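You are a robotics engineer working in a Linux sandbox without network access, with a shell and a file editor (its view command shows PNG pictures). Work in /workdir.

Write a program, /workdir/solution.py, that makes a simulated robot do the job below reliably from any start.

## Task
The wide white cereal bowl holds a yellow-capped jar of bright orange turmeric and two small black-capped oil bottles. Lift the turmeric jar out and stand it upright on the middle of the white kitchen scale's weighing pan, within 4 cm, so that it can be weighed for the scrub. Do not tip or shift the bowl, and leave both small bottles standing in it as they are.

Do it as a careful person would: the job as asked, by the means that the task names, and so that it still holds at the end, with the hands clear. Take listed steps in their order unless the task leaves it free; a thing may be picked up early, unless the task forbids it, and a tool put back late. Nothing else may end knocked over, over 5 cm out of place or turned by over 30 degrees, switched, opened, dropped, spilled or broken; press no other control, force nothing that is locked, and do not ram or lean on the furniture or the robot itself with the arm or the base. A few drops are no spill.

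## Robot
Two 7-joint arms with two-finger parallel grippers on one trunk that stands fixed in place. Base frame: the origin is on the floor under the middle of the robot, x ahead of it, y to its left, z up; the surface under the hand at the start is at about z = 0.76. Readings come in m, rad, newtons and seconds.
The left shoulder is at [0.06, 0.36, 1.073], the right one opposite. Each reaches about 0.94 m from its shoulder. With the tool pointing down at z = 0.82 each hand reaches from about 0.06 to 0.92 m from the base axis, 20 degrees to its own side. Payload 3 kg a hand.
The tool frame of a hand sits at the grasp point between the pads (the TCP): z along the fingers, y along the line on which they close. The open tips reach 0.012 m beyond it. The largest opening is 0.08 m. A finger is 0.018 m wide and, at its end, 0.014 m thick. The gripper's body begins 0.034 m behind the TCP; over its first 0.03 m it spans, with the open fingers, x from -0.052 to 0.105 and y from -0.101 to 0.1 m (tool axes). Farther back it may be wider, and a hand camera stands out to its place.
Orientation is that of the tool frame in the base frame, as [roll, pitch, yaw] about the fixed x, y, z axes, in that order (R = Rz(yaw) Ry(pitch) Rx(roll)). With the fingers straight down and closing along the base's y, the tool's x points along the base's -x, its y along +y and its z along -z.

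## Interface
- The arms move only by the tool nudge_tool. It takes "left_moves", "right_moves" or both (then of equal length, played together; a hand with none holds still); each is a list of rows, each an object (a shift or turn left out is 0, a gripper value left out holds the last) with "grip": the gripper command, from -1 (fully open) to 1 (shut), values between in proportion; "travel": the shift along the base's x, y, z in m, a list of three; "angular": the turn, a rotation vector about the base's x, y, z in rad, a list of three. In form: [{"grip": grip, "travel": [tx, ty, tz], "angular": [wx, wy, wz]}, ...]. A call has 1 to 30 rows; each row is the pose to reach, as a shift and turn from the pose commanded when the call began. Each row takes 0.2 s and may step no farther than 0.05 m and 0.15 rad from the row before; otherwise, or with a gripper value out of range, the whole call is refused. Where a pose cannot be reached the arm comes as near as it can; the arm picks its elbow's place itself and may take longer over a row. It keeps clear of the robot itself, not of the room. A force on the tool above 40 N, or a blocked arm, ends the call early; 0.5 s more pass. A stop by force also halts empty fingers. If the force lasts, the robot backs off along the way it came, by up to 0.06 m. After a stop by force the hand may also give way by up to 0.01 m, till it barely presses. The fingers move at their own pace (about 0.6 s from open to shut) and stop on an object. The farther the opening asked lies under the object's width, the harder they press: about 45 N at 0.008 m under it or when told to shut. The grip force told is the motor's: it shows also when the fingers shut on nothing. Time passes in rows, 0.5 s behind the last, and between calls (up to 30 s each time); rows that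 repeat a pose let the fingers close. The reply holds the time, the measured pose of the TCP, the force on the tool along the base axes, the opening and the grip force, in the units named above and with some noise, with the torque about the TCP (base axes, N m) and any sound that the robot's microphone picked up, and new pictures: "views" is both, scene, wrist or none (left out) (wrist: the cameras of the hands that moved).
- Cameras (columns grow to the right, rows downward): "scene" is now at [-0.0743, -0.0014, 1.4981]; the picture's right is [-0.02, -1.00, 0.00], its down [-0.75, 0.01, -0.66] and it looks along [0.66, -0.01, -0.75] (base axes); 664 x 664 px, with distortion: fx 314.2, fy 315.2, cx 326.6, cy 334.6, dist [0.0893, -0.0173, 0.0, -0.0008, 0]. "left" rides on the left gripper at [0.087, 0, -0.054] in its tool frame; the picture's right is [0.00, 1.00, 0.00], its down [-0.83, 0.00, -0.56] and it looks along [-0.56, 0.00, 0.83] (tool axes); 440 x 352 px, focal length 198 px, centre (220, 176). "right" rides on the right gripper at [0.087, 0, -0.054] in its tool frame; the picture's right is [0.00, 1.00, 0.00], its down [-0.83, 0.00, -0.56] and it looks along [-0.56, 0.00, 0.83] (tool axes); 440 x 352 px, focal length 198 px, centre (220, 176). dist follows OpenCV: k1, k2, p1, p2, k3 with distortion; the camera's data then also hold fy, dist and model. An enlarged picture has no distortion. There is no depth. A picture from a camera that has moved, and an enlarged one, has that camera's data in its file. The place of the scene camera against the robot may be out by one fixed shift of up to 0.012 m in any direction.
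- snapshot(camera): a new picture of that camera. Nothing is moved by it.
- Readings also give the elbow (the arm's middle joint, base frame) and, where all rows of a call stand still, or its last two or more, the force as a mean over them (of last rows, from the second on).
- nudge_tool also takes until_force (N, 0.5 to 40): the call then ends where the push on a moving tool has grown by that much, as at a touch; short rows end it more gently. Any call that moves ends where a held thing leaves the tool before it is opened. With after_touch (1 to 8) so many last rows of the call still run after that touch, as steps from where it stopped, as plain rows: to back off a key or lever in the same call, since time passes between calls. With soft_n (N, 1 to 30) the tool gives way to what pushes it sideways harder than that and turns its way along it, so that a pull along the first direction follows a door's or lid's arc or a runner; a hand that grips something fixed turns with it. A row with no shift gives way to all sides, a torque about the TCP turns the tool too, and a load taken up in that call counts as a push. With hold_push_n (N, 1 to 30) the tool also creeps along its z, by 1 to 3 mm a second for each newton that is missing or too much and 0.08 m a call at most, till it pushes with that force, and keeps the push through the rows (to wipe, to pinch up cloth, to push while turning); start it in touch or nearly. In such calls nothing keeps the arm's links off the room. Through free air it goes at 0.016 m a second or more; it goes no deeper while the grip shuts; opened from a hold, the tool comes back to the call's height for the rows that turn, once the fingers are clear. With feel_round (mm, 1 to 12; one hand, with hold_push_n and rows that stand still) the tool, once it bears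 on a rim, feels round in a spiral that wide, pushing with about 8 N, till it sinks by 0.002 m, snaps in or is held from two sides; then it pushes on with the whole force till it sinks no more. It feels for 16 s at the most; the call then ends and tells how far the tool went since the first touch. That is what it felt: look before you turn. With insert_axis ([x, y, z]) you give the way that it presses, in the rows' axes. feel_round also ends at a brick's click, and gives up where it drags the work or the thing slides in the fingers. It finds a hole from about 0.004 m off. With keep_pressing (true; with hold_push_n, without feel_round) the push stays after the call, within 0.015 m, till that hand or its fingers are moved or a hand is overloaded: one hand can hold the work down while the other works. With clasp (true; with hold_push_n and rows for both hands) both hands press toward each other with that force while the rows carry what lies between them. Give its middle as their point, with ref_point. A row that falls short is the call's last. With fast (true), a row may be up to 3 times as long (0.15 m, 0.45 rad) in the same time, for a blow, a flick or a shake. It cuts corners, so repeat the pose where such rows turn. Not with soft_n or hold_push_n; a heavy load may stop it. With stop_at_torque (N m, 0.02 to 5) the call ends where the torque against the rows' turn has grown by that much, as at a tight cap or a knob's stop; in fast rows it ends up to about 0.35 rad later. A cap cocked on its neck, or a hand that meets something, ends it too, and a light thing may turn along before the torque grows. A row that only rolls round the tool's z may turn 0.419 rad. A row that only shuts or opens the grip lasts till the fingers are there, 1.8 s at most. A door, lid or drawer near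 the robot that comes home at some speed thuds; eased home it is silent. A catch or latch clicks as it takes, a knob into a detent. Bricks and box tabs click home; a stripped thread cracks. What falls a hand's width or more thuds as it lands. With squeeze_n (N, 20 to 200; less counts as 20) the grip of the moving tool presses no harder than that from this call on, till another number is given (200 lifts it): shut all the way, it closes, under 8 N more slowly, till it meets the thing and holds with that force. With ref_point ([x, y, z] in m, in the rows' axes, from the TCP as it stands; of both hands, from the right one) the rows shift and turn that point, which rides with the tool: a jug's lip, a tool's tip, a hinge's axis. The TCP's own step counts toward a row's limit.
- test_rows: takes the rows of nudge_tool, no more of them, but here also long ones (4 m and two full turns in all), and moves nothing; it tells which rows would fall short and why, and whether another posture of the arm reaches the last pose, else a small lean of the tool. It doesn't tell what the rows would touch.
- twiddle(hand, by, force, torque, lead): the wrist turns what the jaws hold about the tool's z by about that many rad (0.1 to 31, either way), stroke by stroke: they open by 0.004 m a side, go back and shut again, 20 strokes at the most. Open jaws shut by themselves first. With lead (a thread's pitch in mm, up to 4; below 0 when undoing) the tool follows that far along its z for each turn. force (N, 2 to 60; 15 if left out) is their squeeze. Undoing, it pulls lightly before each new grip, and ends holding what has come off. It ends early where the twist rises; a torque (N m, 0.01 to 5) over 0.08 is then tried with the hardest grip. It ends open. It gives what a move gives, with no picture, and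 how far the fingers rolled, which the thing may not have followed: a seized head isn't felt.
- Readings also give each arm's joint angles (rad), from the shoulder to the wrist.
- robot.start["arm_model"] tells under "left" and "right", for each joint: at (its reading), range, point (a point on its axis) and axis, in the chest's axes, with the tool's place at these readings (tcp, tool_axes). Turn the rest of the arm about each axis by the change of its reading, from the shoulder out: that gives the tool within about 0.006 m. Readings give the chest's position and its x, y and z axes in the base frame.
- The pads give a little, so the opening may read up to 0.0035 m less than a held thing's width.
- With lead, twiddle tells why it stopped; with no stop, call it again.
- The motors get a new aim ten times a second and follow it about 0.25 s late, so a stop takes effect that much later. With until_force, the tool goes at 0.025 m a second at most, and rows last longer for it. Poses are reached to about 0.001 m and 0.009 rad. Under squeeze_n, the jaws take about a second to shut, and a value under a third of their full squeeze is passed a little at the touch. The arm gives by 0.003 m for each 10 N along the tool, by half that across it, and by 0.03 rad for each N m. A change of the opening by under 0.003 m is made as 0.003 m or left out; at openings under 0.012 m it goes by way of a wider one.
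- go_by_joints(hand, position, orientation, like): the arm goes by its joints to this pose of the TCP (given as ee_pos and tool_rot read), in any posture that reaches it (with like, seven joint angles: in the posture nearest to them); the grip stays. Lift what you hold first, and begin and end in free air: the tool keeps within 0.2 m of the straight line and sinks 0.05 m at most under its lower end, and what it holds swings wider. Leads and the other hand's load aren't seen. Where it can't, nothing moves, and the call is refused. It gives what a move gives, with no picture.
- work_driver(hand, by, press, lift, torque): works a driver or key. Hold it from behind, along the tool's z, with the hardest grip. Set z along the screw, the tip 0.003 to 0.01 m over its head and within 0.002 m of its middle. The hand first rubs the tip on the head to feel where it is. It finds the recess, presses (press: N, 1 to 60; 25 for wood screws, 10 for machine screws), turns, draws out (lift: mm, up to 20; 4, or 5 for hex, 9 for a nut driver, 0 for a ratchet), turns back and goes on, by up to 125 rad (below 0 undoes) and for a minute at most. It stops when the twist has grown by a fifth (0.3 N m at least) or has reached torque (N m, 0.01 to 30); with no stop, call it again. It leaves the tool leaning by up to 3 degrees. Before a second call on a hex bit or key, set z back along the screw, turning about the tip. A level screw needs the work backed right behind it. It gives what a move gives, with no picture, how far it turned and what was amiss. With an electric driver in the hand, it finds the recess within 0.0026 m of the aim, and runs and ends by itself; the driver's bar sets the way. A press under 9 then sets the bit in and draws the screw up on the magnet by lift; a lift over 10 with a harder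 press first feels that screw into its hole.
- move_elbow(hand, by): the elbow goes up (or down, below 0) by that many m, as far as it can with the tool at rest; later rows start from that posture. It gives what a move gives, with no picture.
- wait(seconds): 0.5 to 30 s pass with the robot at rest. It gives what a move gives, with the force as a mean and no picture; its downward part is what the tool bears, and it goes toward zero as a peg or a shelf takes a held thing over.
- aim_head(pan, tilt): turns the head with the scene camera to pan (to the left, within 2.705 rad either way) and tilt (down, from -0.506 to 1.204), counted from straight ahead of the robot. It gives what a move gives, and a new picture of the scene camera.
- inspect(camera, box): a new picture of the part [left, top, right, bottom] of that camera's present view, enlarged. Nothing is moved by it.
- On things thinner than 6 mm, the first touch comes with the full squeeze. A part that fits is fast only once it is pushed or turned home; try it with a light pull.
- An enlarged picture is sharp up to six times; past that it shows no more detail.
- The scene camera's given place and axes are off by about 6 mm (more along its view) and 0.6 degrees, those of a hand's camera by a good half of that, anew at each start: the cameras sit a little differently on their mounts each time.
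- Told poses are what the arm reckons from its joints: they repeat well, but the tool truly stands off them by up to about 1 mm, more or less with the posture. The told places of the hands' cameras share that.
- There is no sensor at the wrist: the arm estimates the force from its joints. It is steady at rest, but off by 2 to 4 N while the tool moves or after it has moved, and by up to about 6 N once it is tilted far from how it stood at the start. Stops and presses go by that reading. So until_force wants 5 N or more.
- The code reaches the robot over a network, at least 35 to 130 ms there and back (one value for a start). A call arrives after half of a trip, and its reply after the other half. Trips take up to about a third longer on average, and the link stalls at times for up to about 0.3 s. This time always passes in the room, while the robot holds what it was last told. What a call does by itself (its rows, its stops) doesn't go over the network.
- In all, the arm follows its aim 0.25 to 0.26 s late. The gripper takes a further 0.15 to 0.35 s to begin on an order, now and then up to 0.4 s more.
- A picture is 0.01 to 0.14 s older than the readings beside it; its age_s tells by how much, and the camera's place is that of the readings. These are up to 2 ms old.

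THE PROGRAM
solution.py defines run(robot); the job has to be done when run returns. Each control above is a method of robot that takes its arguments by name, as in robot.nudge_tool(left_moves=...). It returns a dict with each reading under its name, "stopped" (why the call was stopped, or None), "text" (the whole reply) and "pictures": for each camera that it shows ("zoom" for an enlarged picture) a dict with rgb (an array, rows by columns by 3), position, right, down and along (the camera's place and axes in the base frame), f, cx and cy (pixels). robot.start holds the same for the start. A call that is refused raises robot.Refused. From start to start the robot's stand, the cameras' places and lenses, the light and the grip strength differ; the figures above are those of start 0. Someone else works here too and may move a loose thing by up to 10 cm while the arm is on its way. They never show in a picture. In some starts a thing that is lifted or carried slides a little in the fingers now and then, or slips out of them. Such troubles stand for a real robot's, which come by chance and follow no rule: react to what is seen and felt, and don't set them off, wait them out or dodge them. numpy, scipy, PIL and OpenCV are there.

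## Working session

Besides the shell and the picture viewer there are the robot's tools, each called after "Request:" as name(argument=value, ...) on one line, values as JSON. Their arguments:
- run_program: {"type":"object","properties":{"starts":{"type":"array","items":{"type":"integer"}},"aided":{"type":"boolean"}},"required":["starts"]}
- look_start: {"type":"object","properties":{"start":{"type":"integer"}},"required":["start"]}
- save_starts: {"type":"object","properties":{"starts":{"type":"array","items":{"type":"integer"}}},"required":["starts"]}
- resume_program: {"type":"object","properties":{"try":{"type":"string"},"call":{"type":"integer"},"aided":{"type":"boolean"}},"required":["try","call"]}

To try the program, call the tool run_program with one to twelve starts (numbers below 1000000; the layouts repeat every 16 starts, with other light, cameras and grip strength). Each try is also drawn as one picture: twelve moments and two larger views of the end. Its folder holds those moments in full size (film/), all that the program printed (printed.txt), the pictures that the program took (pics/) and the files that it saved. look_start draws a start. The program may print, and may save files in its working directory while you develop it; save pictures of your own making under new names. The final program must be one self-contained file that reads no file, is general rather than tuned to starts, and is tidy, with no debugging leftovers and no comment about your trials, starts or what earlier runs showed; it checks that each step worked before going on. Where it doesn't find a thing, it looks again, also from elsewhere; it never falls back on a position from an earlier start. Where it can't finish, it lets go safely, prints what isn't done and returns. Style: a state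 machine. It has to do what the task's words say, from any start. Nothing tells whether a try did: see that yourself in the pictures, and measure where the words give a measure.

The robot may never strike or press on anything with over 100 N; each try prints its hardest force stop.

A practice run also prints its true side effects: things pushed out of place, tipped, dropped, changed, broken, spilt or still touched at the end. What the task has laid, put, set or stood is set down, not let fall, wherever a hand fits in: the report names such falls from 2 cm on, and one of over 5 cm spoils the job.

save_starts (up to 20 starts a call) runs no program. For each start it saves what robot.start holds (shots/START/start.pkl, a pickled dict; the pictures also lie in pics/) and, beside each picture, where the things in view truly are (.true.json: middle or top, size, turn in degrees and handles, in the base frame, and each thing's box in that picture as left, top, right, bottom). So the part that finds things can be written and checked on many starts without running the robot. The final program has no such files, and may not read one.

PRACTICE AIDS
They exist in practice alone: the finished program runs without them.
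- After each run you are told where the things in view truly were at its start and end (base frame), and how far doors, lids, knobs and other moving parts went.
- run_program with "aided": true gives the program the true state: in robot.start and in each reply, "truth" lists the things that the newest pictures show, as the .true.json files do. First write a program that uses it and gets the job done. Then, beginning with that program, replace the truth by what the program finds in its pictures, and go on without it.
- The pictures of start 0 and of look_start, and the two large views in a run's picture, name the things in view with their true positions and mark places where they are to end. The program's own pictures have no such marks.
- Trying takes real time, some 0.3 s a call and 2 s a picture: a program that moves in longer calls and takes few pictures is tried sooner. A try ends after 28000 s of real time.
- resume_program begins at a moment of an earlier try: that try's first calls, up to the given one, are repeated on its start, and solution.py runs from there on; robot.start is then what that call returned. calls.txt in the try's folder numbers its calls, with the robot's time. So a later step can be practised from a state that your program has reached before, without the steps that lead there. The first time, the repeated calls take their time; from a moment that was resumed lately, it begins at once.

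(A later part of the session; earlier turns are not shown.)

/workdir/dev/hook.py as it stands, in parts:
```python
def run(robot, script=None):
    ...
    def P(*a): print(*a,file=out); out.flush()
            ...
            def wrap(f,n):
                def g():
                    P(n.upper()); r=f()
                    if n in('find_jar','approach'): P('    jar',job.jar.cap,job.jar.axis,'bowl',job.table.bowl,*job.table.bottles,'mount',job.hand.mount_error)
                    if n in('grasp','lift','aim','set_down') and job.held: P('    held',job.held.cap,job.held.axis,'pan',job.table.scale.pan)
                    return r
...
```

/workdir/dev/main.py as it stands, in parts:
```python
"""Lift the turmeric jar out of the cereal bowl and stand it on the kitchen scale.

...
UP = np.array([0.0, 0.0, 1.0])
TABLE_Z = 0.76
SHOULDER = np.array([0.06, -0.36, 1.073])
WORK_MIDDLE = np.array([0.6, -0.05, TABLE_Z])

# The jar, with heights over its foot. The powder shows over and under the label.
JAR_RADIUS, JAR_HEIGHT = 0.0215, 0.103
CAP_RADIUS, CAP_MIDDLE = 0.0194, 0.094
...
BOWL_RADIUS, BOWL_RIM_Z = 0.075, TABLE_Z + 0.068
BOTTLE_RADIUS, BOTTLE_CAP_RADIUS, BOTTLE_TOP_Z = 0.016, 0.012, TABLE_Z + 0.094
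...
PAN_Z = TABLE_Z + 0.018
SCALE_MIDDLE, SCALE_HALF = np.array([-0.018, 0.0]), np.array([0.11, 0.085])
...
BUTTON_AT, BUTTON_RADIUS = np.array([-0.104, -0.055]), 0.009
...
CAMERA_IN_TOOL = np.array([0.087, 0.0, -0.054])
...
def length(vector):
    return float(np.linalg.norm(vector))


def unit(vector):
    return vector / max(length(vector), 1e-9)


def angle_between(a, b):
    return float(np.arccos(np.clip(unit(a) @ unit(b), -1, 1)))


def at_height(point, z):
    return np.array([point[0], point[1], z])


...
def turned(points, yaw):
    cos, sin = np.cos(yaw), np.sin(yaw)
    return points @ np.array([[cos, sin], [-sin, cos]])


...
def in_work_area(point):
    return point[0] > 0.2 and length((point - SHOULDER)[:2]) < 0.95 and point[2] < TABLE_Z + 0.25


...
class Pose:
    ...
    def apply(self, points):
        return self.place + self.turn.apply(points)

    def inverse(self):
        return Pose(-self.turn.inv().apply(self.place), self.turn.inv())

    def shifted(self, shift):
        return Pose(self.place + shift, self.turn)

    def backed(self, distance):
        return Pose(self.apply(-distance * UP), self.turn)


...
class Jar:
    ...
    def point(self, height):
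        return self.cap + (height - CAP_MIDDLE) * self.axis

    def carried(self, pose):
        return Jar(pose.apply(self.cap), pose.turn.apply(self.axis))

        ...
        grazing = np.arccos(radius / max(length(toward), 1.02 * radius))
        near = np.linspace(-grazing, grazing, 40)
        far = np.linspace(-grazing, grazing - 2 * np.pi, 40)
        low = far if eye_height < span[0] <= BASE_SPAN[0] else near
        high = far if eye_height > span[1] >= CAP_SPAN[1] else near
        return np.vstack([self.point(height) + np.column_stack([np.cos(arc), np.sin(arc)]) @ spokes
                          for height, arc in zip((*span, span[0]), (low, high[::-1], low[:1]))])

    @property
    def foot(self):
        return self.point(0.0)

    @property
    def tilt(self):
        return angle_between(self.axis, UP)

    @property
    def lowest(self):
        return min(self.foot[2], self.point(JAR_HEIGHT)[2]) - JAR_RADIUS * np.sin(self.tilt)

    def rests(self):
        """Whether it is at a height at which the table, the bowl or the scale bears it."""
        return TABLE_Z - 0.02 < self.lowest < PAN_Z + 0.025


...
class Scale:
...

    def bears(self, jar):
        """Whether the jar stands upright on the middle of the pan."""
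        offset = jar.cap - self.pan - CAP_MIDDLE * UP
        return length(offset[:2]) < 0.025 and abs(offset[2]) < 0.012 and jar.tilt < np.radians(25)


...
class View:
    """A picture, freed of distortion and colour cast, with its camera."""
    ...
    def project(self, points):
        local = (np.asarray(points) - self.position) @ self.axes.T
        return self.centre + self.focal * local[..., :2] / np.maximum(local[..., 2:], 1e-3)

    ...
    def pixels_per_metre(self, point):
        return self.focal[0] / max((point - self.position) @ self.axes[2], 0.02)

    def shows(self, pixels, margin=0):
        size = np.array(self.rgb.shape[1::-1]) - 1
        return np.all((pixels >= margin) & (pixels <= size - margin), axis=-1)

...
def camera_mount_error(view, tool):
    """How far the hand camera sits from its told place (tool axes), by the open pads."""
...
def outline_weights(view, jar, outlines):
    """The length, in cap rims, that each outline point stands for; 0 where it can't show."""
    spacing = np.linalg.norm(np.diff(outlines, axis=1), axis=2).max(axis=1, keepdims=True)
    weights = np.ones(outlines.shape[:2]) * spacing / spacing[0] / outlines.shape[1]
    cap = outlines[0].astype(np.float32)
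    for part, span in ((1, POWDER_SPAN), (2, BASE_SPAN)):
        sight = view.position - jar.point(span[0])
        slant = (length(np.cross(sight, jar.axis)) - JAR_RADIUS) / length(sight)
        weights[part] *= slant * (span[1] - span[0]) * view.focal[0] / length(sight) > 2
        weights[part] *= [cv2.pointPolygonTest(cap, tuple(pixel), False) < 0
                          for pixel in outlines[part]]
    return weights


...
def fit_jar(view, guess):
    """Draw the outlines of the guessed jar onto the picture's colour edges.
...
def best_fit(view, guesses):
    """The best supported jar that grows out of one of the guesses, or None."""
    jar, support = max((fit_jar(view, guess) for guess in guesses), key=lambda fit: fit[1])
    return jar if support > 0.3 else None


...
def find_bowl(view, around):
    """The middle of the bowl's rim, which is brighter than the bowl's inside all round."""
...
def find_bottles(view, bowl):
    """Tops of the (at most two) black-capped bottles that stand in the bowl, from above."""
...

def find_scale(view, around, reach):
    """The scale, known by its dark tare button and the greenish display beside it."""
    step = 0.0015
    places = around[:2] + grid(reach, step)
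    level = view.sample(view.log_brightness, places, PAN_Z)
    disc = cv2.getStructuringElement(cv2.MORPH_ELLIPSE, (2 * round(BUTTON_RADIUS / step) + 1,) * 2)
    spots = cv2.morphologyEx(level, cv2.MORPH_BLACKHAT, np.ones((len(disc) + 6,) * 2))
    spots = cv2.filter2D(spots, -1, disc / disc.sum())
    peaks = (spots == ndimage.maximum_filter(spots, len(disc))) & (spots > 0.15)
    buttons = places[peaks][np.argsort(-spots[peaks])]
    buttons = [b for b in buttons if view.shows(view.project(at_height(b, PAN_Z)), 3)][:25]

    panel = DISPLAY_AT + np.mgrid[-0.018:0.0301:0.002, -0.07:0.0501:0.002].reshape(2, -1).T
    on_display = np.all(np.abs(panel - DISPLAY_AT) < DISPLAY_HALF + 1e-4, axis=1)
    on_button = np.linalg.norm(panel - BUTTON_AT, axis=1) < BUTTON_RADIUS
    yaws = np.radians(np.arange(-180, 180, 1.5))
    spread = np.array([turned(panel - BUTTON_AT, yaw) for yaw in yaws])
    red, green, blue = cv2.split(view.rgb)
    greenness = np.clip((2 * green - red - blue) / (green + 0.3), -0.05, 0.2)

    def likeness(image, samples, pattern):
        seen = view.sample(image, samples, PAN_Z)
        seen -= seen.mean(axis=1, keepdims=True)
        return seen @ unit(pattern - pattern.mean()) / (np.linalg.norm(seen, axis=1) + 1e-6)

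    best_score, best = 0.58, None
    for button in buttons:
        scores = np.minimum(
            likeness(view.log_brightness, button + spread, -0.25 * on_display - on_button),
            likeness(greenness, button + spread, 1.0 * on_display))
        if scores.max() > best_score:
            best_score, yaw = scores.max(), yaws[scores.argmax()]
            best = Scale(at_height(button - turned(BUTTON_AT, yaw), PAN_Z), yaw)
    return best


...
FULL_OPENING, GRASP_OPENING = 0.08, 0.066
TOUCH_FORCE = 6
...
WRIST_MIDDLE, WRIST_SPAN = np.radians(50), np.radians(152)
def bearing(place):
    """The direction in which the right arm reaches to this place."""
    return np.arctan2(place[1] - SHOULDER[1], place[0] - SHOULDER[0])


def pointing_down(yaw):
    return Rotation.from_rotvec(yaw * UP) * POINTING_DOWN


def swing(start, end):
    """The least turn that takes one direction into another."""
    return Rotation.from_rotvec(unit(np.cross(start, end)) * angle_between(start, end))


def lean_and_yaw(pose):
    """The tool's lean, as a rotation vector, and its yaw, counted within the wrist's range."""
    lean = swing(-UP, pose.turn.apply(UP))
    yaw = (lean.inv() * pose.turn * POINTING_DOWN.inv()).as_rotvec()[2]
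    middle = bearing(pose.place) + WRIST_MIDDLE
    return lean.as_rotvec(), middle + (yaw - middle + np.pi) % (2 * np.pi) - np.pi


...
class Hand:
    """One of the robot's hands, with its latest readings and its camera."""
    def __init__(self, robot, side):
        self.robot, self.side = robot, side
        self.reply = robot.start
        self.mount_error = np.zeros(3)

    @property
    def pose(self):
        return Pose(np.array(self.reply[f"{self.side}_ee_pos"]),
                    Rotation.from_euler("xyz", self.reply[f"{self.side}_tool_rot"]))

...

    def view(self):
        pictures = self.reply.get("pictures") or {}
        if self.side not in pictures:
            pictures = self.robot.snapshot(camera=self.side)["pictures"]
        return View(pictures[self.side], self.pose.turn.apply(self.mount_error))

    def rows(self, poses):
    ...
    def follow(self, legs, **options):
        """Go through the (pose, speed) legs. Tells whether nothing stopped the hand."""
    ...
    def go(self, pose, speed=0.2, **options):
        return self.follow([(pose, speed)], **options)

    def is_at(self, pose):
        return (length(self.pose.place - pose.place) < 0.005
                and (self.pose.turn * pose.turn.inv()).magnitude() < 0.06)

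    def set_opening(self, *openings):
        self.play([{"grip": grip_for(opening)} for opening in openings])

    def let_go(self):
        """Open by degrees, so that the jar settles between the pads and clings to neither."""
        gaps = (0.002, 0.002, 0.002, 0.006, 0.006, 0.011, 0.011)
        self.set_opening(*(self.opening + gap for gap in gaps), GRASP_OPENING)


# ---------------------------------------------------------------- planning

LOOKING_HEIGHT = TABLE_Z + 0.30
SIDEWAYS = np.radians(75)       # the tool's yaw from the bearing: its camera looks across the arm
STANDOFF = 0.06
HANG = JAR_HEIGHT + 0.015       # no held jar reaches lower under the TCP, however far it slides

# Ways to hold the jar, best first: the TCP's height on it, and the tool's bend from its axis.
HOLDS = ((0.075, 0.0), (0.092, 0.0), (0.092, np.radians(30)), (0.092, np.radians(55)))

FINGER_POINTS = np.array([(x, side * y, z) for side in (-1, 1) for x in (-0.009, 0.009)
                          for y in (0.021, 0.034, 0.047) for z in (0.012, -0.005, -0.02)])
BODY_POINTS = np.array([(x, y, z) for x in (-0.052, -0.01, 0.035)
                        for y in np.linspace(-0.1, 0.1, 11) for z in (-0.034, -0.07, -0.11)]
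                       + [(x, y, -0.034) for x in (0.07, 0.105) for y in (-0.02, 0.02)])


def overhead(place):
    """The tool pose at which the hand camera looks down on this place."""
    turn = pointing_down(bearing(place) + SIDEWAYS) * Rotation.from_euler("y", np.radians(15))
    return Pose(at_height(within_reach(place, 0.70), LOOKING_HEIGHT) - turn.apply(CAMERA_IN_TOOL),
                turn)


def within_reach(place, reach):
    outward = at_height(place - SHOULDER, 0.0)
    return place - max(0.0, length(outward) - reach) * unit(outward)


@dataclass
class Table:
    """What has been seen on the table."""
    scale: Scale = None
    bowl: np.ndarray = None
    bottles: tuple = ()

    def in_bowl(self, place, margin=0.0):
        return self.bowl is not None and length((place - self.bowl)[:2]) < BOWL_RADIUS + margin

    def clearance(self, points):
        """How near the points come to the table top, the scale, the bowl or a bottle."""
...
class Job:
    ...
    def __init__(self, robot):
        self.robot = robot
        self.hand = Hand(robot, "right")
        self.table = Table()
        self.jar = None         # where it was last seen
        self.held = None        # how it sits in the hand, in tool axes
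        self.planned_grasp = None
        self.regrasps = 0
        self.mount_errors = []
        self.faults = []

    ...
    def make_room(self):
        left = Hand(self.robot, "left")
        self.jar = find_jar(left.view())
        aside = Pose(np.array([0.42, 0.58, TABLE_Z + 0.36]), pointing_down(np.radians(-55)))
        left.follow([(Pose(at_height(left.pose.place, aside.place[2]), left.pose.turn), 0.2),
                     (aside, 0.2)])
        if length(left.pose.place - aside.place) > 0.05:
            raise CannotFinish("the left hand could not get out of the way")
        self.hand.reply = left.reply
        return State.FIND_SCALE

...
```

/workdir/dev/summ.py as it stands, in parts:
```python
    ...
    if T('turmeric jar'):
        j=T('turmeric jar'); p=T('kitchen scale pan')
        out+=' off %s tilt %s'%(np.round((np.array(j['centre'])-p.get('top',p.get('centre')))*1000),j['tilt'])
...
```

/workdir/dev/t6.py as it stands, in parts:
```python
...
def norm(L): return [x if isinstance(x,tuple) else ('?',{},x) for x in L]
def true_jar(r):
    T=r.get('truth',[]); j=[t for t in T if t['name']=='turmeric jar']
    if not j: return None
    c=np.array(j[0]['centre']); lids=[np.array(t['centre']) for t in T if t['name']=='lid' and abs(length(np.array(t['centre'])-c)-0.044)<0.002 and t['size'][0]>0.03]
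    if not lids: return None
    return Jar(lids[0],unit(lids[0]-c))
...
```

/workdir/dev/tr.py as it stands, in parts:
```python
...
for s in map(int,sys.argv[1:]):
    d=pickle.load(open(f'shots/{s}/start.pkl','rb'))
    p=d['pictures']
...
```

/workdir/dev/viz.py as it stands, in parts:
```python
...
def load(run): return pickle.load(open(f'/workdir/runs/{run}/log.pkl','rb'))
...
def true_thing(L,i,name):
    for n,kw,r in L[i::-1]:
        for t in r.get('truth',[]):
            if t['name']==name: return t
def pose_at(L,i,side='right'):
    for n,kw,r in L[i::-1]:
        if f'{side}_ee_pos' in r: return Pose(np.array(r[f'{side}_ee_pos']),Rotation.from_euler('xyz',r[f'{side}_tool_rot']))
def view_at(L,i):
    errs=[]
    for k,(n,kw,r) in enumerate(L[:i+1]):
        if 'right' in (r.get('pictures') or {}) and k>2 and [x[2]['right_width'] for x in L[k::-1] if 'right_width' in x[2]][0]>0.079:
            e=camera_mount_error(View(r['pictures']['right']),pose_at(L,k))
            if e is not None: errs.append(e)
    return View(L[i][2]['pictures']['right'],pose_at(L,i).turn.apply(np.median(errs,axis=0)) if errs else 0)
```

View /workdir/pics/a.png

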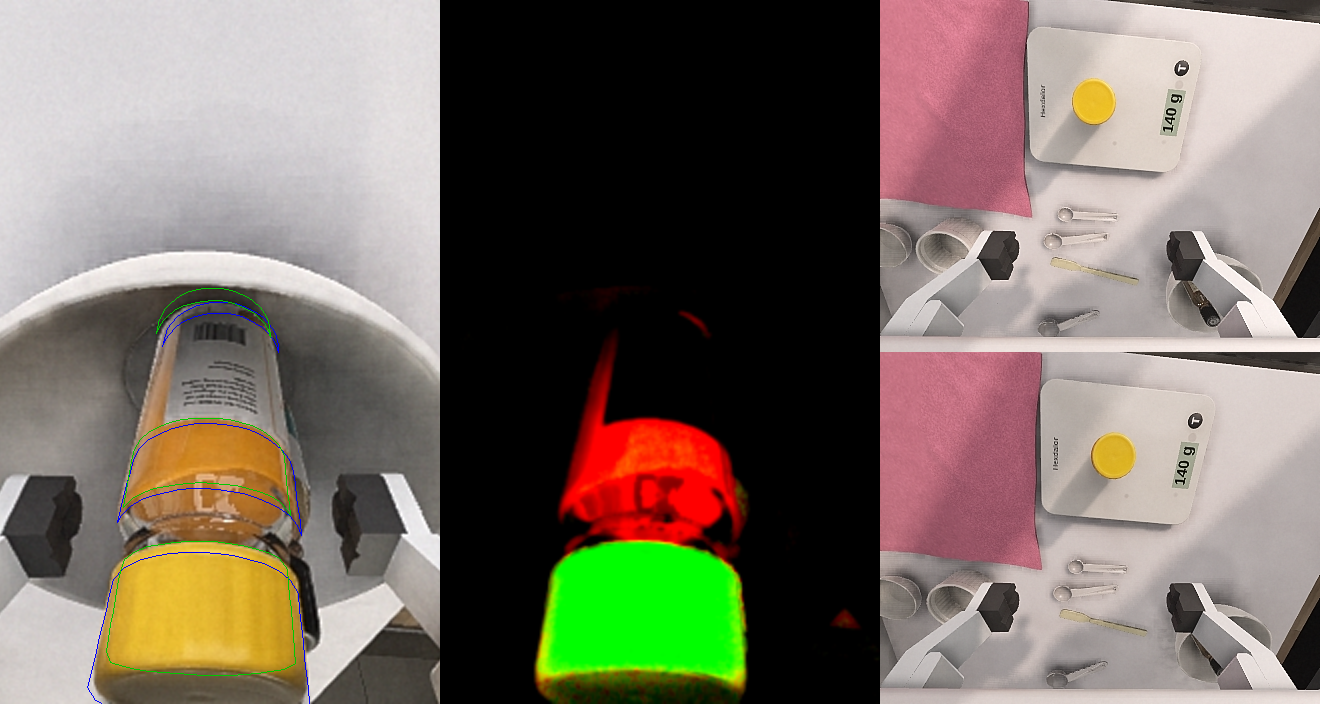

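```bash
cd /workdir && python - <<'EOF'
s=open('dev/main.py').read()
def rep(a,b):
    global s
    assert s.count(a)==1,a
    s=s.replace(a,b)
rep('''    weights = np.ones(outlines.shape[:2]) * spacing / spacing[0] / outlines.shape[1]
    cap = outlines[0].astype(np.float32)
''','''    weights = view.shows(outlines) * spacing / spacing[0] / outlines.shape[1]
    if angle_between(view.position - jar.point(JAR_HEIGHT), jar.axis) > np.radians(52):
        # At a glancing angle the cap's top mirrors its surroundings, and its far edge is lost.
        middle, top = view.project([jar.cap, jar.point(JAR_HEIGHT)])
        weights[0] *= (outlines[0] - top) @ (top - middle) < 0
    cap = outlines[0].astype(np.float32)
''')
open('dev/main.py','w').write(s)
EOF
cd dev; cat > t7.py <<'EOF'
# jar fits on all logged pictures, from perturbed guesses
from viz import *
from t6 import true_jar
import glob,os
from multiprocessing import Pool
cv2.setNumThreads(1)
def one(d):
    run=os.path.basename(d); L=load(run); out=[]; rng=np.random.default_rng(0)
    for i,(n,kw,r) in enumerate(L[:60]):
        if 'right' not in (r.get('pictures') or {}): continue
        tj=true_jar(r)
        if tj is None: continue
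        v=view_at(L,i); dist=length(v.position-tj.cap)
        if dist>0.27: continue
        for k in range(3):
            j,s=fit_jar(v,Jar(tj.cap+rng.normal(0,0.002,3),unit(tj.axis+rng.normal(0,0.05,3))))
            out.append((run,i,dist,*((j.cap-tj.cap)*1000),np.degrees(angle_between(j.axis,tj.axis)),s))
    return out
if __name__=='__main__':
    R=sum(Pool().map(one,sum([glob.glob(f'/workdir/runs/{p}*') for p in sys.argv[1:]],[])),[])
    A=np.array([r[2:] for r in R])
    for lo,hi in((0,.115),(.115,.16),(.16,.3)):
        B=A[(A[:,0]>lo)&(A[:,0]<=hi)]
        print(lo,len(B),'mean',B[:,1:].mean(0),'sd',B[:,1:].std(0),'min',B[:,1:].min(0),'max',B[:,1:].max(0))
    for r in R:
        if (length(r[3:6])>(7 if r[2]<.16 else 11) or r[6]>(6 if r[2]<.16 else 12) or r[7]<0.4): print(r[:2],np.round(r[2:],2))
EOF
nproc; OMP_NUM_THREADS=1 python t7.py 013 014 015 | head -40
```

```text
2
0 264 mean [-0.334  1.616 -2.194  1.16   0.841] sd [0.742 1.297 0.949 0.563 0.096] min [-2.515 -1.694 -4.384  0.124  0.606] max [1.406 4.343 0.889 2.995 1.02 ]
0.115 81 mean [-0.1   -1.017 -0.63   2.703  0.836] sd [0.646 0.861 0.836 0.633 0.054] min [-1.304 -2.96  -2.366  1.546  0.692] max [1.239 0.637 1.56  4.228 0.925]
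0.16 195 mean [ 0.013 -0.37  -2.467  4.735  0.716] sd [0.822 1.113 4.367 2.027 0.137] min [ -2.082  -4.643 -12.452   0.227   0.499] max [ 2.45   2.158  7.736 10.339  1.592]
('015_start26', 25) [  0.19   1.72  -0.97 -12.45   5.74   0.7 ]
('015_start26', 25) [  0.19   1.09  -2.07 -11.28   4.48   0.7 ]
```

```bash
cd /workdir/dev; cat > t8.py <<'EOF'
# scale scores: true and best false
from viz import *
import main, inspect, glob, os
from multiprocessing import Pool
cv2.setNumThreads(1)
src=inspect.getsource(main.find_scale)
def variant(edits):
    s=src
    for a,b in edits:
        assert a in s,a
        s=s.replace(a,b)
    a=s.index('        if scores.max() > best_score')
    s=s[:a]+'        yaw=yaws[scores.argmax()]; ALL.append((scores.max(),*(button - turned(BUTTON_AT, yaw))))\n    return ALL\n'
    s=s.replace('    step = 0.0015','    step = 0.0015; ALL=[]')
    ns=dict(vars(main)); exec(s,ns); return ns['find_scale']
G='greenness = np.clip((2 * green - red - blue) / (green + 0.3), -0.05, 0.2)'
V={'now':variant([])}
if G in src: V.update({
 'close':variant([(G,G+'; k=max(1,round(0.006*view.pixels_per_metre(at_height(around,PAN_Z))))|1; greenness=cv2.morphologyEx(cv2.GaussianBlur(greenness,(0,0),0.6),cv2.MORPH_CLOSE,np.ones((k,k)))')]),
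 'blur':variant([('cv2.split(view.rgb)','cv2.split(cv2.GaussianBlur(view.rgb,(0,0),1.5))'),('green + 0.3','green + 0.1')]),
 'blur1':variant([('cv2.split(view.rgb)','cv2.split(cv2.GaussianBlur(view.rgb,(0,0),1.0))'),('green + 0.3','green + 0.15')]),
 'blurboth':variant([('cv2.split(view.rgb)','cv2.split(cv2.GaussianBlur(view.rgb,(0,0),1.2))'),('green + 0.3','green + 0.15'),('likeness(view.log_brightness,','likeness(np.log(green+0.05),'),('-0.25 * on_d','-0.4 * on_d')]),
})
def score(v,pan,around,reach):
    out=[]
    for f in V.values():
        A=np.array(f(v,around,reach)).reshape(-1,3); d=np.linalg.norm(A[:,1:]-pan[:2],axis=1)
        t=A[d<0.04]; 
        out.append((t[:,0].max(initial=0),A[d>=0.04,0].max(initial=0),1000*d[d<0.04][t[:,0].argmax()] if len(t) else 0))
    return out
def one(d):
    if 'shots' in d:
        import json
        st=pickle.load(open(d+'/start.pkl','rb')); T=sum([(lambda x:x if isinstance(x,list) else x.get('things',[]))(json.load(open(f))) for f in glob.glob(d+'/pics/*.true.json')],[])
        p=[t for t in T if t['name']=='kitchen scale pan'][0]; pan=np.array(p.get('top',p.get('centre')))
        return [('start',d[-8:],score(View(st['pictures']['right']),pan,WORK_MIDDLE,0.42))]
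    L=load(os.path.basename(d)); out=[]
    for i,(n,kw,r) in enumerate(L[:60]):
        if i<3 or 'right' not in (r.get('pictures') or {}): continue
        p=true_thing(L,i,'kitchen scale pan'); pan=np.array(p.get('top',p.get('centre'))); v=view_at(L,i); P=pose_at(L,i)
        j=np.array(true_thing(L,i,'turmeric jar')['centre'])
        if length((v.position-pan)[:2])<0.11: kind='verify' if P.place[2]>0.95 else 'aim' if j[2]>0.835 else 'down'
        elif P.place[2]>0.95: kind='frombowl'
        else: continue
        out.append((kind,(d[-12:],i),score(v,pan,pan,0.25)))
    return out
if __name__=='__main__':
    R=sum(Pool().map(one,glob.glob('/workdir/shots/*')+sum([glob.glob(f'/workdir/runs/{p}*') for p in sys.argv[1:]],[])),[])
    for kind in('start','frombowl','aim','down','verify'):
        A=np.array([r[2] for r in R if r[0]==kind])
        for k,n in enumerate(V): print(kind,len(A),n,'true',np.percentile(A[:,k,0],[0,5,50]).round(2),'false',np.percentile(A[:,k,1],[50,95,100]).round(2),'mm',np.percentile(A[:,k,2],[50,100]).round(0))
EOF
OMP_NUM_THREADS=1 python t8.py 014 015
```

```text
start 76 now true [0.69 0.71 0.77] false [0.42 0.47 0.49] mm [4. 9.]
start 76 close true [0.69 0.71 0.77] false [0.43 0.48 0.51] mm [4. 9.]
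start 76 blur true [0.69 0.71 0.77] false [0.44 0.49 0.51] mm [4. 9.]
start 76 blur1 true [0.69 0.71 0.77] false [0.43 0.49 0.51] mm [4. 9.]
start 76 blurboth true [0.8  0.81 0.82] false [0.43 0.49 0.57] mm [4. 9.]
frombowl 43 now true [0. 0. 0.] false [0.23 0.41 0.46] mm [0. 2.]
frombowl 43 close true [0. 0. 0.] false [0.24 0.43 0.5 ] mm [0. 2.]
frombowl 43 blur true [0. 0. 0.] false [0.24 0.43 0.46] mm [0. 2.]
frombowl 43 blur1 true [0. 0. 0.] false [0.24 0.43 0.45] mm [0. 2.]
frombowl 43 blurboth true [0. 0. 0.] false [0.27 0.4  0.45] mm [0. 2.]
aim 18 now true [0.6  0.63 0.71] false [0.4  0.43 0.45] mm [2. 6.]
aim 18 close true [0.6  0.63 0.71] false [0.41 0.44 0.45] mm [2. 6.]
aim 18 blur true [0.6  0.63 0.71] false [0.41 0.44 0.45] mm [2. 6.]
aim 18 blur1 true [0.6  0.63 0.71] false [0.41 0.44 0.45] mm [2. 6.]
aim 18 blurboth true [0.77 0.77 0.79] false [0.37 0.42 0.42] mm [2. 5.]
down 18 now true [0.61 0.61 0.69] false [0.41 0.46 0.47] mm [2. 8.]
down 18 close true [0.61 0.61 0.69] false [0.41 0.47 0.47] mm [2. 8.]
down 18 blur true [0.61 0.61 0.69] false [0.41 0.47 0.48] mm [2. 8.]
down 18 blur1 true [0.61 0.61 0.69] false [0.41 0.47 0.48] mm [2. 8.]
down 18 blurboth true [0.76 0.77 0.78] false [0.42 0.52 0.57] mm [2. 4.]
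verify 33 now true [0.56 0.56 0.59] false [0.43 0.45 0.46] mm [2. 4.]
verify 33 close true [0.56 0.56 0.59] false [0.43 0.46 0.49] mm [2. 4.]
verify 33 blur true [0.56 0.56 0.59] false [0.43 0.46 0.49] mm [2. 4.]
verify 33 blur1 true [0.56 0.56 0.59] false [0.43 0.46 0.47] mm [2. 4.]
verify 33 blurboth true [0.78 0.78 0.79] false [0.39 0.48 0.5 ] mm [2. 4.]
```

```bash
cd /workdir && python - <<'EOF'
s=open('dev/main.py').read()
def rep(a,b):
    global s
    assert s.count(a)==1,a
    s=s.replace(a,b)
rep('''    red, green, blue = cv2.split(view.rgb)
    greenness = np.clip((2 * green - red - blue) / (green + 0.3), -0.05, 0.2)
''','''    blur = min(0.002 * view.pixels_per_metre(around), 2.5)     # melts the display's digits
    red, green, blue = cv2.split(cv2.GaussianBlur(view.rgb, (0, 0), blur))
    brightness = np.log(green + 0.05)
    greenness = np.clip((2 * green - red - blue) / (green + 0.15), -0.05, 0.2)
''')
rep("likeness(view.log_brightness, button + spread, -0.25 * on_display - on_button)","likeness(brightness, button + spread, -0.4 * on_display - on_button)")
rep("best_score, best = 0.58, None","best_score, best = 0.66, None")
open('dev/main.py','w').write(s)
EOF
cd dev; OMP_NUM_THREADS=1 python t8.py 014 015; cat > slides.py <<'EOF'
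from viz import *
import glob,os
for pat in sys.argv[1:]:
  for d in sorted(glob.glob(f'/workdir/runs/{pat}*')):
    L=load(os.path.basename(d)); out=[]; prev=None
    for i,(n,kw,r) in enumerate(L):
        if n!='nudge_tool': continue
        j=[t for t in r.get('truth',[]) if t['name']=='turmeric jar']
        if not j: continue
        rel=pose_at(L,i).inverse().apply(np.array(j[0]['centre']))
        if prev is not None and length(rel-prev)>0.003 and r['right_width']<0.05: out.append(f"call{i} d{np.round(1000*(rel-prev))} w{r['right_width']} tilt{j[0]['tilt']}")
        prev=rel if 0.03<r['right_width']<0.05 else None
    print(os.path.basename(d),max(x[2].get('right_grasp_force',0) for x in L),*out)
EOF
python slides.py 013 014 015
```

```text
start 76 now true [0.79 0.81 0.82] false [0.43 0.49 0.57] mm [4. 9.]
frombowl 43 now true [0. 0. 0.] false [0.27 0.42 0.45] mm [0. 2.]
aim 18 now true [0.81 0.82 0.83] false [0.37 0.41 0.41] mm [2. 5.]
down 18 now true [0.83 0.83 0.83] false [0.42 0.53 0.56] mm [2. 5.]
verify 33 now true [0.8  0.8  0.81] false [0.4  0.47 0.49] mm [2. 4.]
013_start0 44.9 call13 d[-112.   10.   19.] w0.0053 tilt59
013_start1 29.2 call11 d[-14.   1.  20.] w0.0 tilt13
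014_start0 45.4 call11 d[-2.  0. 21.] w0.0386 tilt9
014_start1 29.3 call11 d[-1.  1. 21.] w0.0387 tilt7 call27 d[ 0. -0.  4.] w0.0414 tilt1
014_start10 22.5
014_start16 41.3
014_start4 32.5
014_start7 20.8 call15 d[5. 0. 8.] w0.0394 tilt10
015_start17 21.5
015_start18 22.9
015_start19 39.5 call13 d[ 5. -1.  3.] w0.0412 tilt2
015_start20 31.8
015_start21 23.5
015_start22 42.9
015_start23 29.3
015_start24 23.3
015_start25 42.6
015_start26 44.4
015_start27 34.0
015_start28 24.3
```

```bash
cd /workdir && python - <<'EOF'
s=open('dev/main.py').read()
a=s.index('# ---------------------------------------------------------------- planning')
s=s[:a]+'''# ---------------------------------------------------------------- planning

LOOKING_HEIGHT = TABLE_Z + 0.30
SIDEWAYS = np.radians(75)       # the tool's yaw from the bearing: its camera looks across the arm
STANDOFF = 0.06
HANG = JAR_HEIGHT + 0.015       # no held jar reaches lower under the TCP, however far it slides

# Ways to hold the jar, best first: the TCP's height on it, and the tool's bend from its axis.
BY_GLASS, BY_CAP = 0.075, 0.090
HOLDS = ((BY_GLASS, 0.0), (BY_CAP, 0.0), (BY_CAP, np.radians(30)), (BY_CAP, np.radians(55)))

# Points on the fingers, from shut on the jar to open, and on the gripper's body, in tool axes.
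HAND_POINTS = np.array(
    [(x, side * y, z) for side in (-1, 1) for x in (-0.009, 0.009)
     for y in (0.021, 0.034, 0.047) for z in (0.012, -0.005, -0.02)]
    + [(x, y, z) for x in (-0.052, -0.01, 0.035)
       for y in np.linspace(-0.1, 0.1, 11) for z in (-0.034, -0.07, -0.11)]
    + [(x, y, -0.034) for x in (0.07, 0.105) for y in (-0.02, 0.02)])


def within_reach(place, reach):
    outward = at_height(place - SHOULDER, 0.0)
    return place - max(0.0, length(outward) - reach) * unit(outward)


def overhead(place):
    """The tool pose at which the hand camera looks down on this place."""
    turn = pointing_down(bearing(place) + SIDEWAYS) * Rotation.from_euler("y", np.radians(15))
    camera = at_height(within_reach(place, 0.72), LOOKING_HEIGHT)
    return Pose(camera - turn.apply(CAMERA_IN_TOOL), turn)


def standing_pose(held, foot):
    """The tool pose that stands the jar (held: in tool axes) upright on this place."""
    turn = pointing_down(bearing(foot) + SIDEWAYS) * swing(held.axis, -UP)
    return Pose(within_reach(foot, 0.80) - turn.apply(held.foot), turn)


@dataclass
class Table:
    """What has been seen on the table."""
    scale: Scale = None
    bowl: np.ndarray = None
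    bottles: tuple = ()

    def in_bowl(self, place, margin=0.0):
        return self.bowl is not None and apart(place, self.bowl) < BOWL_RADIUS + margin

    def clearance(self, points):
        """How near the points come to the table top, the scale, the bowl or a bottle."""
        flat, z = points[:, :2], points[:, 2]
        solids = [(self.scale.distance(flat), PAN_Z)]
        if self.bowl is not None:
            from_wall = np.linalg.norm(flat - self.bowl[:2], axis=1) - (BOWL_RADIUS - 0.004)
            solids.append((np.abs(from_wall) - 0.004, BOWL_RIM_Z))
        for top in self.bottles:
            distance = np.linalg.norm(flat - top[:2], axis=1)
            solids += [(distance - BOTTLE_CAP_RADIUS, top[2]),
                       (distance - BOTTLE_RADIUS, top[2] - 0.03)]
        gaps = [np.maximum(beside, z - top) for beside, top in solids]
        return np.min([z - TABLE_Z, *gaps])

    def best_grasp(self, jar):
        """The tool pose that takes the jar with the most room and the surest hold, or None."""
        best_merit, best = -np.inf, None
        for rank, (height, bend) in enumerate(HOLDS):
            for roll in np.radians(np.arange(0, 360, 4)):
                turn = swing(UP, jar.axis) * pointing_down(roll) * Rotation.from_euler("y", -bend)
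                grasp = Pose(jar.point(height), turn)
                lean, yaw = lean_and_yaw(grasp)
                twist = abs(yaw - bearing(grasp.place) - WRIST_MIDDLE)
                if length(lean) > np.radians(50) or twist > WRIST_SPAN:
                    continue
                room = self.clearance(grasp.apply(HAND_POINTS))
                merit = min(room, 0.010) - 0.006 * rank - 0.001 * twist - 0.005 * length(lean)
                if room > 0.001 and merit > best_merit:
                    best_merit, best = merit, grasp
        return best

    def way_out(self, jar, start):
        """Legs that raise the held jar clear of the bowl, slanting away from the bottles.

        A bottle that leans on the jar would catch on the jar's foot if that rose straight.
        """
        if not self.in_bowl(jar.foot, JAR_HEIGHT):
            return []
        pushes = [unit(at_height(jar.foot - top, 0.0)) for top in self.bottles
                  if apart(jar.foot, top) < 0.055]
        away = unit(sum(pushes, np.zeros(3)))
        line = np.linspace(start.place + 0.022 * away, self.scale.pan, 40)
        over_bottle = any(apart(place, top) < 0.042 for top in self.bottles for place in line)
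        height = (BOTTLE_TOP_Z if over_bottle else BOWL_RIM_Z) + HANG
        over_bowl = [place for place in line if self.in_bowl(place, JAR_RADIUS + 0.01)]
        return ([(start.shifted(0.014 * away + 0.015 * UP), 0.04),
                 (start.shifted(0.019 * away + 0.040 * UP), 0.07)]
                + [(Pose(at_height(place, height), start.turn), 0.12)
                   for place in [line[0], *over_bowl[-1:]]])

    def free_spot(self, near):
        """A place on the table top that is clear of both the bowl and the scale."""
        if self.bowl is None:
            return at_height(near, TABLE_Z)
        return at_height(max(np.linspace(self.bowl, self.scale.pan, 40), key=lambda place: min(
            apart(place, self.bowl) - BOWL_RADIUS, self.scale.distance(place[:2]))), TABLE_Z)


# ---------------------------------------------------------------- the job

class State(Enum):
    MAKE_ROOM = auto()
    FIND_SCALE = auto()
    FIND_JAR = auto()
    APPROACH = auto()
    GRASP = auto()
    LIFT = auto()
    CARRY = auto()
    AIM = auto()
    SET_DOWN = auto()
    RELEASE = auto()
    CHECK_BOWL = auto()
    DONE = auto()


class CannotFinish(Exception):
    pass


class Job:
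    """Each state is the method of that name; it checks its work and gives the next state."""

    MOST_VISITS, MOST_REGRASPS = 14, 3

    def __init__(self, robot):
        self.robot = robot
        self.hand = Hand(robot, "right")
        self.table = Table()
        self.jar = None             # where it was last seen
        self.held = None            # how it sits in the hand, in tool axes
        self.grasp_pose = None
        self.way_out = []
        self.regrasps = 0
        self.scale_just_seen = False
        self.faults = []

    def run(self):
        state, visits = State.MAKE_ROOM, Counter()
        try:
            while state is not State.DONE:
                visits[state] += 1
                if visits[state] > self.MOST_VISITS:
                    raise CannotFinish(f"the step {state.name} had to be repeated too often")
                state = getattr(self, state.name.lower())()
        except (CannotFinish, self.robot.Refused) as trouble:
            self.faults.append(f"the jar was not seen standing on the pan's middle: {trouble}")
        try:
            self.clear_off()
        except self.robot.Refused as trouble:
            self.faults.append(f"the hand could not be drawn clear: {trouble}")
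        for fault in self.faults:
            print("Not done:", fault)
        if not self.faults:
            print("Done: the turmeric jar stands on the middle of the scale's pan.")

    # States

    def make_room(self):
        """Take a first look for the jar with the left hand, and move that hand aside."""
        left = Hand(self.robot, "left")
        self.jar = find_jar(left.view())
        aside = Pose(np.array([0.42, 0.58, TABLE_Z + 0.36]), pointing_down(np.radians(-55)))
        left.follow([(left.pose.raised_to(aside.place[2]), 0.2), (aside, 0.2)])
        self.hand.reply = left.reply
        arrived = length(left.pose.place - aside.place) < 0.1
        return State.FIND_SCALE if arrived else State.MAKE_ROOM

    def find_scale(self):
        def hints_in(view):
            return [hint.pan for hint in [find_scale(view, WORK_MIDDLE, 0.42)] if hint]

        scale = find_scale(self.hand.view(), WORK_MIDDLE, 0.42)
        places = self.places_to_try(self.table.scale and self.table.scale.pan, hints_in)
        while scale is None:
            place = next(places, None)
            if place is None:
                raise CannotFinish("the scale is nowhere to be seen")
            scale = find_scale(self.look_down_on(place), place, 0.3)
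        self.table.scale, self.scale_just_seen = scale, True
        return State.CARRY if self.hand.holds_jar else State.FIND_JAR

    def find_jar(self):
        """Look down on the jar and its surroundings: either it is in place or it is fetched."""
        if not self.hand.is_wide_open:
            self.hand.set_opening(FULL_OPENING)
        for place in self.places_to_try(self.jar and self.jar.cap, yellow_caps):
            view = self.look_down_on(place)
            jar = find_jar(view)
            if jar:
                break
        else:
            raise CannotFinish("the jar is nowhere to be seen")
        # From above, a slight lean can't be told from none.
        self.jar = Jar(jar.cap, UP) if jar.tilt < np.radians(15) else jar
        if apart(jar.cap, place) > 0.025:
            return State.FIND_JAR

        scale_shows = self.see_scale(view)
        if self.table.scale.bears(self.jar, 0.02):
            return State.CHECK_BOWL if scale_shows or self.scale_just_seen else State.FIND_SCALE
        bowl = find_bowl(view, jar.cap)
        if bowl is not None:
            self.table.bowl, self.table.bottles = bowl, find_bottles(view, bowl)
        return State.APPROACH

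    def approach(self):
        """Hover short of the grasp, and measure the jar again from close by."""
        grasp = self.table.best_grasp(self.jar)
        if grasp is None:
            raise CannotFinish("there is no room for the fingers round the jar")
        standoff = grasp.backed(STANDOFF)
        self.hand.set_opening(GRASP_OPENING)
        arrived = self.hand.follow([(standoff.raised_to(BOTTLE_TOP_Z + 0.1), 0.2), (standoff, 0.1)])
        expected, jar = self.jar, best_fit(self.hand.view(), [self.jar])
        if not arrived or not jar or apart(jar.cap, expected.cap) > 0.008:
            return State.FIND_JAR
        self.jar = jar
        if angle_between(jar.axis, expected.axis) > np.radians(7):
            return State.APPROACH
        self.grasp_pose = grasp.shifted(jar.point(BY_GLASS) - expected.point(BY_GLASS))
        return State.GRASP

    def grasp(self):
        """Reach round the jar, see that it is between the fingers, and shut them."""
        if self.hand.go(self.grasp_pose, 0.05, until_force=TOUCH_FORCE):
            jar = best_fit(self.hand.view(), [self.jar])
            if jar and length(jar.cap - self.jar.cap) < 0.01 and self.hand.is_at(self.grasp_pose):
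                tool = self.hand.pose
                off_middle = tool.inverse().apply(jar.point(BY_GLASS)) * (0, 1, 0)
                if length(off_middle) > 0.002:
                    self.hand.go(Pose(tool.apply(off_middle), tool.turn), 0.02)
                self.hand.set_opening(0.0)
                if self.hand.holds_jar:
                    self.held = jar.carried(self.hand.pose.inverse())
                    return State.LIFT
                self.hand.set_opening(GRASP_OPENING)
        self.hand.go(self.grasp_pose.backed(STANDOFF), 0.06)
        return State.FIND_JAR

    def lift(self):
        """Raise the jar a little and see that it came along; if it didn't, take it anew."""
        gripped, self.scale_just_seen = self.held, False
        self.hand.go(self.hand.pose.shifted(0.022 * UP), 0.04)
        if not self.hand.holds_jar:
            return self.jar_lost()
        firm = self.see_held_jar(self.hand.view()) and self.held.cap[2] - gripped.cap[2] < 0.01
        if not firm and self.regrasps < self.MOST_REGRASPS:
            self.regrasps += 1
            self.hand.go(self.grasp_pose, 0.02, until_force=TOUCH_FORCE)
            return State.RELEASE
        self.way_out = self.table.way_out(self.jar, self.hand.pose)
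        return State.CARRY

    def carry(self):
        """Bring the jar, upright, to a little over the pan."""
        over_pan = standing_pose(self.held, self.table.scale.pan).raised_to(PAN_Z + HANG)
        legs = self.way_out or [(self.hand.pose.raised_to(PAN_Z + HANG), 0.08)]
        self.way_out = []
        arrived = self.hand.follow(legs + [(over_pan, 0.2)])
        if not self.hand.holds_jar:
            return self.jar_lost()
        return State.AIM if arrived else State.FIND_SCALE

    def aim(self):
        """See where the pan is now, and how the jar sits in the hand now."""
        view, expected = self.hand.view(), self.table.scale.pan
        self.see_held_jar(view)
        if not self.see_scale(view) and not self.scale_just_seen:
            return State.FIND_SCALE
        return State.CARRY if apart(self.table.scale.pan, expected) > 0.025 else State.SET_DOWN

    def set_down(self):
        """Lower the jar till the pan bears it, and see that it stands right."""
        self.scale_just_seen = False
        touched = self.lower_onto(self.table.scale.pan)
        if not self.hand.holds_jar:
            return self.jar_lost()
        view = self.hand.view()
        self.see_held_jar(view)
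        self.see_scale(view)
        return State.RELEASE if touched and self.table.scale.bears(self.jar, 0.01) else State.CARRY

    def release(self):
        self.jar = self.held.carried(self.hand.pose)
        self.hand.let_go()
        if self.hand.opening < GRASP_OPENING - 0.01:
            return State.RELEASE
        self.hand.go(self.hand.pose.backed(STANDOFF), 0.06)
        return State.FIND_JAR

    def check_bowl(self):
        before = WORK_MIDDLE if self.table.bowl is None else self.table.bowl
        for place in (before, *SEARCH_PLACES):
            view = self.look_down_on(place)
            bowl = find_bowl(view, place)
            if bowl is not None:
                if apart(bowl, place) > 0.025:
                    view = self.look_down_on(bowl)
                if len(find_bottles(view, bowl)) < 2:
                    self.faults.append("the bottles were not both seen standing in the bowl")
                return State.DONE
        self.faults.append("the bowl was not seen standing on the table")
        return State.DONE

    # Looking

    def look_down_on(self, place):
        clear = self.hand.pose.raised_to(BOTTLE_TOP_Z + HANG)
        self.hand.follow([(clear, 0.15), (overhead(place), 0.2)])
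        return self.hand.view()

    def places_to_try(self, known, hints_in):
        """Where a thing was last seen, where other cameras show it, then the whole work area."""
        if known is not None:
            yield known
        for camera in ("left", "scene"):
            view = View(self.robot.snapshot(camera=camera)["pictures"][camera])
            yield from filter(in_work_area, hints_in(view))
        yield from SEARCH_PLACES

    def see_scale(self, view):
        """Measure the scale's place again. Tells whether the picture showed it."""
        scale = find_scale(view, self.table.scale.pan, 0.25)
        self.table.scale = scale or self.table.scale
        return scale is not None

    def see_held_jar(self, view):
        """Measure how the jar sits in the hand. Tells whether the picture showed it."""
        tool = self.hand.pose
        slips = [Pose(slide * UP, Rotation.from_euler("y", pivot)) for slide, pivot in
                 ((0.0, 0.0), (0.012, 0.0), (0.026, 0.0), (0.005, -0.25), (0.005, 0.25))]
        jar = best_fit(view, [self.held.carried(slip).carried(tool) for slip in slips])
        self.jar = jar or self.held.carried(tool)
        self.held = self.jar.carried(tool.inverse())
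        return jar is not None

    # Handling

    def lower_onto(self, place):
        """Bring the held jar down, upright, on this place. Tells whether it touched."""
        standing = standing_pose(self.held, place)
        return (self.hand.go(standing.shifted(0.015 * UP), 0.06)
                and not self.hand.go(standing.shifted(-0.015 * UP), 0.02, until_force=TOUCH_FORCE))

    def jar_lost(self):
        self.jar = self.held.carried(self.hand.pose)
        self.hand.go(self.hand.pose.shifted(0.04 * UP), 0.1)
        return State.FIND_JAR

    def clear_off(self):
        """Set down what the hand still holds, and draw the hand back."""
        if self.hand.holds_jar:
            spot, height = self.table.free_spot(self.grasp_pose.place), BOTTLE_TOP_Z + HANG
            self.hand.follow([(self.hand.pose.raised_to(height), 0.1),
                              (standing_pose(self.held, spot).raised_to(height), 0.15)])
            self.lower_onto(spot)
            self.release()
        self.hand.go(self.hand.pose.raised_to(LOOKING_HEIGHT), 0.15)


def run(robot):
    Job(robot).run()
'''
def rep(a,b):
    global s
    assert s.count(a)==1,a
    s=s.replace(a,b)
rep('''WORK_MIDDLE = np.array([0.6, -0.05, TABLE_Z])
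''','''WORK_MIDDLE = np.array([0.6, -0.05, TABLE_Z])
SEARCH_PLACES = [np.array([x, y, TABLE_Z])
                 for x, y in ((0.45, 0.15), (0.65, 0.05), (0.7, -0.2), (0.45, -0.15))]
''')
rep('''def angle_between(''','''def apart(a, b):
    """The level distance between two places."""
    return length((a - b)[:2])


def angle_between(''')
rep("length((point - SHOULDER)[:2]) < 0.95","apart(point, SHOULDER) < 0.95")
rep('''    def backed(self''','''    def raised_to(self, z):
        return Pose(at_height(self.place, max(self.place[2], z)), self.turn)

    def backed(self''')
rep('''    def bears(self, jar):
        """Whether the jar stands upright on the middle of the pan."""
        offset = jar.cap - self.pan - CAP_MIDDLE * UP
        return length(offset[:2]) < 0.025 and abs(offset[2]) < 0.012 and jar.tilt < np.radians(25)
''','''    def bears(self, jar, height_error):
        """Whether the jar stands upright on the middle of the pan."""
        return (apart(jar.foot, self.pan) < 0.03 and abs(jar.foot[2] - PAN_Z) < height_error
                and jar.tilt < np.radians(9))

    def distance(self, places):
        """How far these (x, y) places lie outside the scale's edge."""
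        local = turned(places - self.pan[:2], -self.yaw) - SCALE_MIDDLE
        return (np.abs(local) - SCALE_HALF).max(axis=-1)
''')
rep('''        self.mount_error = np.zeros(3)
''','''        self.mount_errors = []
''')
rep('''    def view(self):
        pictures = self.reply.get("pictures") or {}
        if self.side not in pictures:
            pictures = self.robot.snapshot(camera=self.side)["pictures"]
        return View(pictures[self.side], self.pose.turn.apply(self.mount_error))
''','''    @property
    def is_wide_open(self):
        return self.opening > FULL_OPENING - 0.0015

    def view(self):
        """What the hand camera sees now. Wide-open pads also tell how the camera truly sits."""
        pictures = self.reply.get("pictures") or self.robot.snapshot(camera=self.side)["pictures"]
        picture = pictures[self.side]
        error = camera_mount_error(View(picture), self.pose) if self.is_wide_open else None
        if error is not None:
            self.mount_errors.append(error)
        error = np.median(self.mount_errors or [np.zeros(3)], axis=0)
        return View(picture, self.pose.turn.apply(error))
''')
rep('''        self.hand = Hand(robot, "right")
''','''        self.hand, self.idle_hand = Hand(robot, "right"), Hand(robot, "left")
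''')
rep('''        left = Hand(self.robot, "left")
''','''        left = self.idle_hand
''')
open('dev/main.py','w').write(s)
h=open('dev/hook.py').read()
h=h.replace(",'mount',job.hand.mount_error","")
open('dev/hook.py','w').write(h)
EOF
cd dev; python - <<'EOF'
from viz import *
import glob,os
E=[];J=[]
for d in sorted(glob.glob('/workdir/runs/01[45]*')):
    L=load(os.path.basename(d)); errs=[]
    for k,(n,kw,r) in enumerate(L[:50]):
        if 'right_elbow' in r: E.append(r['right_elbow']); J.append(r['right_joint angles'])
        if 'right' in (r.get('pictures') or {}) and [x[2]['right_width'] for x in L[k::-1] if 'right_width' in x[2]][0]>0.079:
            errs.append(camera_mount_error(View(r['pictures']['right']),pose_at(L,k)))
    ok=np.array([e for e in errs if e is not None]); print(d[-8:],len(errs),len(ok),np.round(1000*np.abs(ok-np.median(ok,0)).max(1),1)[:6])
print(np.min(E,0),np.max(E,0)); print(np.min(J,0),np.max(J,0)); print([j['range'] for j in L[0][2]['arm_model']['right']['joints']] if 'joints' in L[0][2]['arm_model']['right'] else L[0][2]['arm_model']['right'].keys())
EOF
```

```text
4_start0 6 6 [0.8 0.8 0.2 0.3 0.5 0.5]
4_start1 6 6 [1.3 2.1 0.  0.3 0.6 0.2]
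_start10 5 5 [0.5 0.4 0.5 1.2 0.5]
_start16 5 5 [1.1 1.2 0.6 0.5 0.6]
4_start4 5 5 [0.5 0.5 1.2 0.7 0.9]
4_start7 5 5 [0.3 0.2 1.4 0.5 1.9]
_start17 16 16 [1.  0.7 1.8 0.2 0.8 0.3]
_start18 8 8 [0.3 1.  0.3 0.1 0.4 0.2]
_start19 5 5 [0.8 1.  0.5 1.5 0.6]
_start20 5 5 [0.5 0.5 1.  0.  1.4]
_start21 5 5 [2.  2.  0.7 0.2 0.7]
_start22 5 5 [1.1 1.1 0.5 0.8 0.4]
_start23 5 5 [1.  0.8 1.1 0.4 0.8]
_start24 6 6 [1.2 1.3 0.9 0.7 0.5 1. ]
_start25 5 5 [0.6 1.  0.5 1.1 0.3]
_start26 6 6 [1.7 1.1 0.8 0.4 0.4 0.5]
_start27 5 5 [1.2 1.2 0.7 0.3 0.8]
_start28 5 5 [1.  0.5 0.5 0.3 0.5]
[ 0.001 -0.364  1.232] [ 0.342 -0.165  1.399]
[-0.122 -0.433  0.063  1.23  -0.548  0.73  -1.351] [0.703 0.819 0.525 2.545 0.073 1.367 0.4  ]
dict_keys(['at', 'range', 'point', 'axis', 'slides', 'tcp', 'tool_axes'])
```

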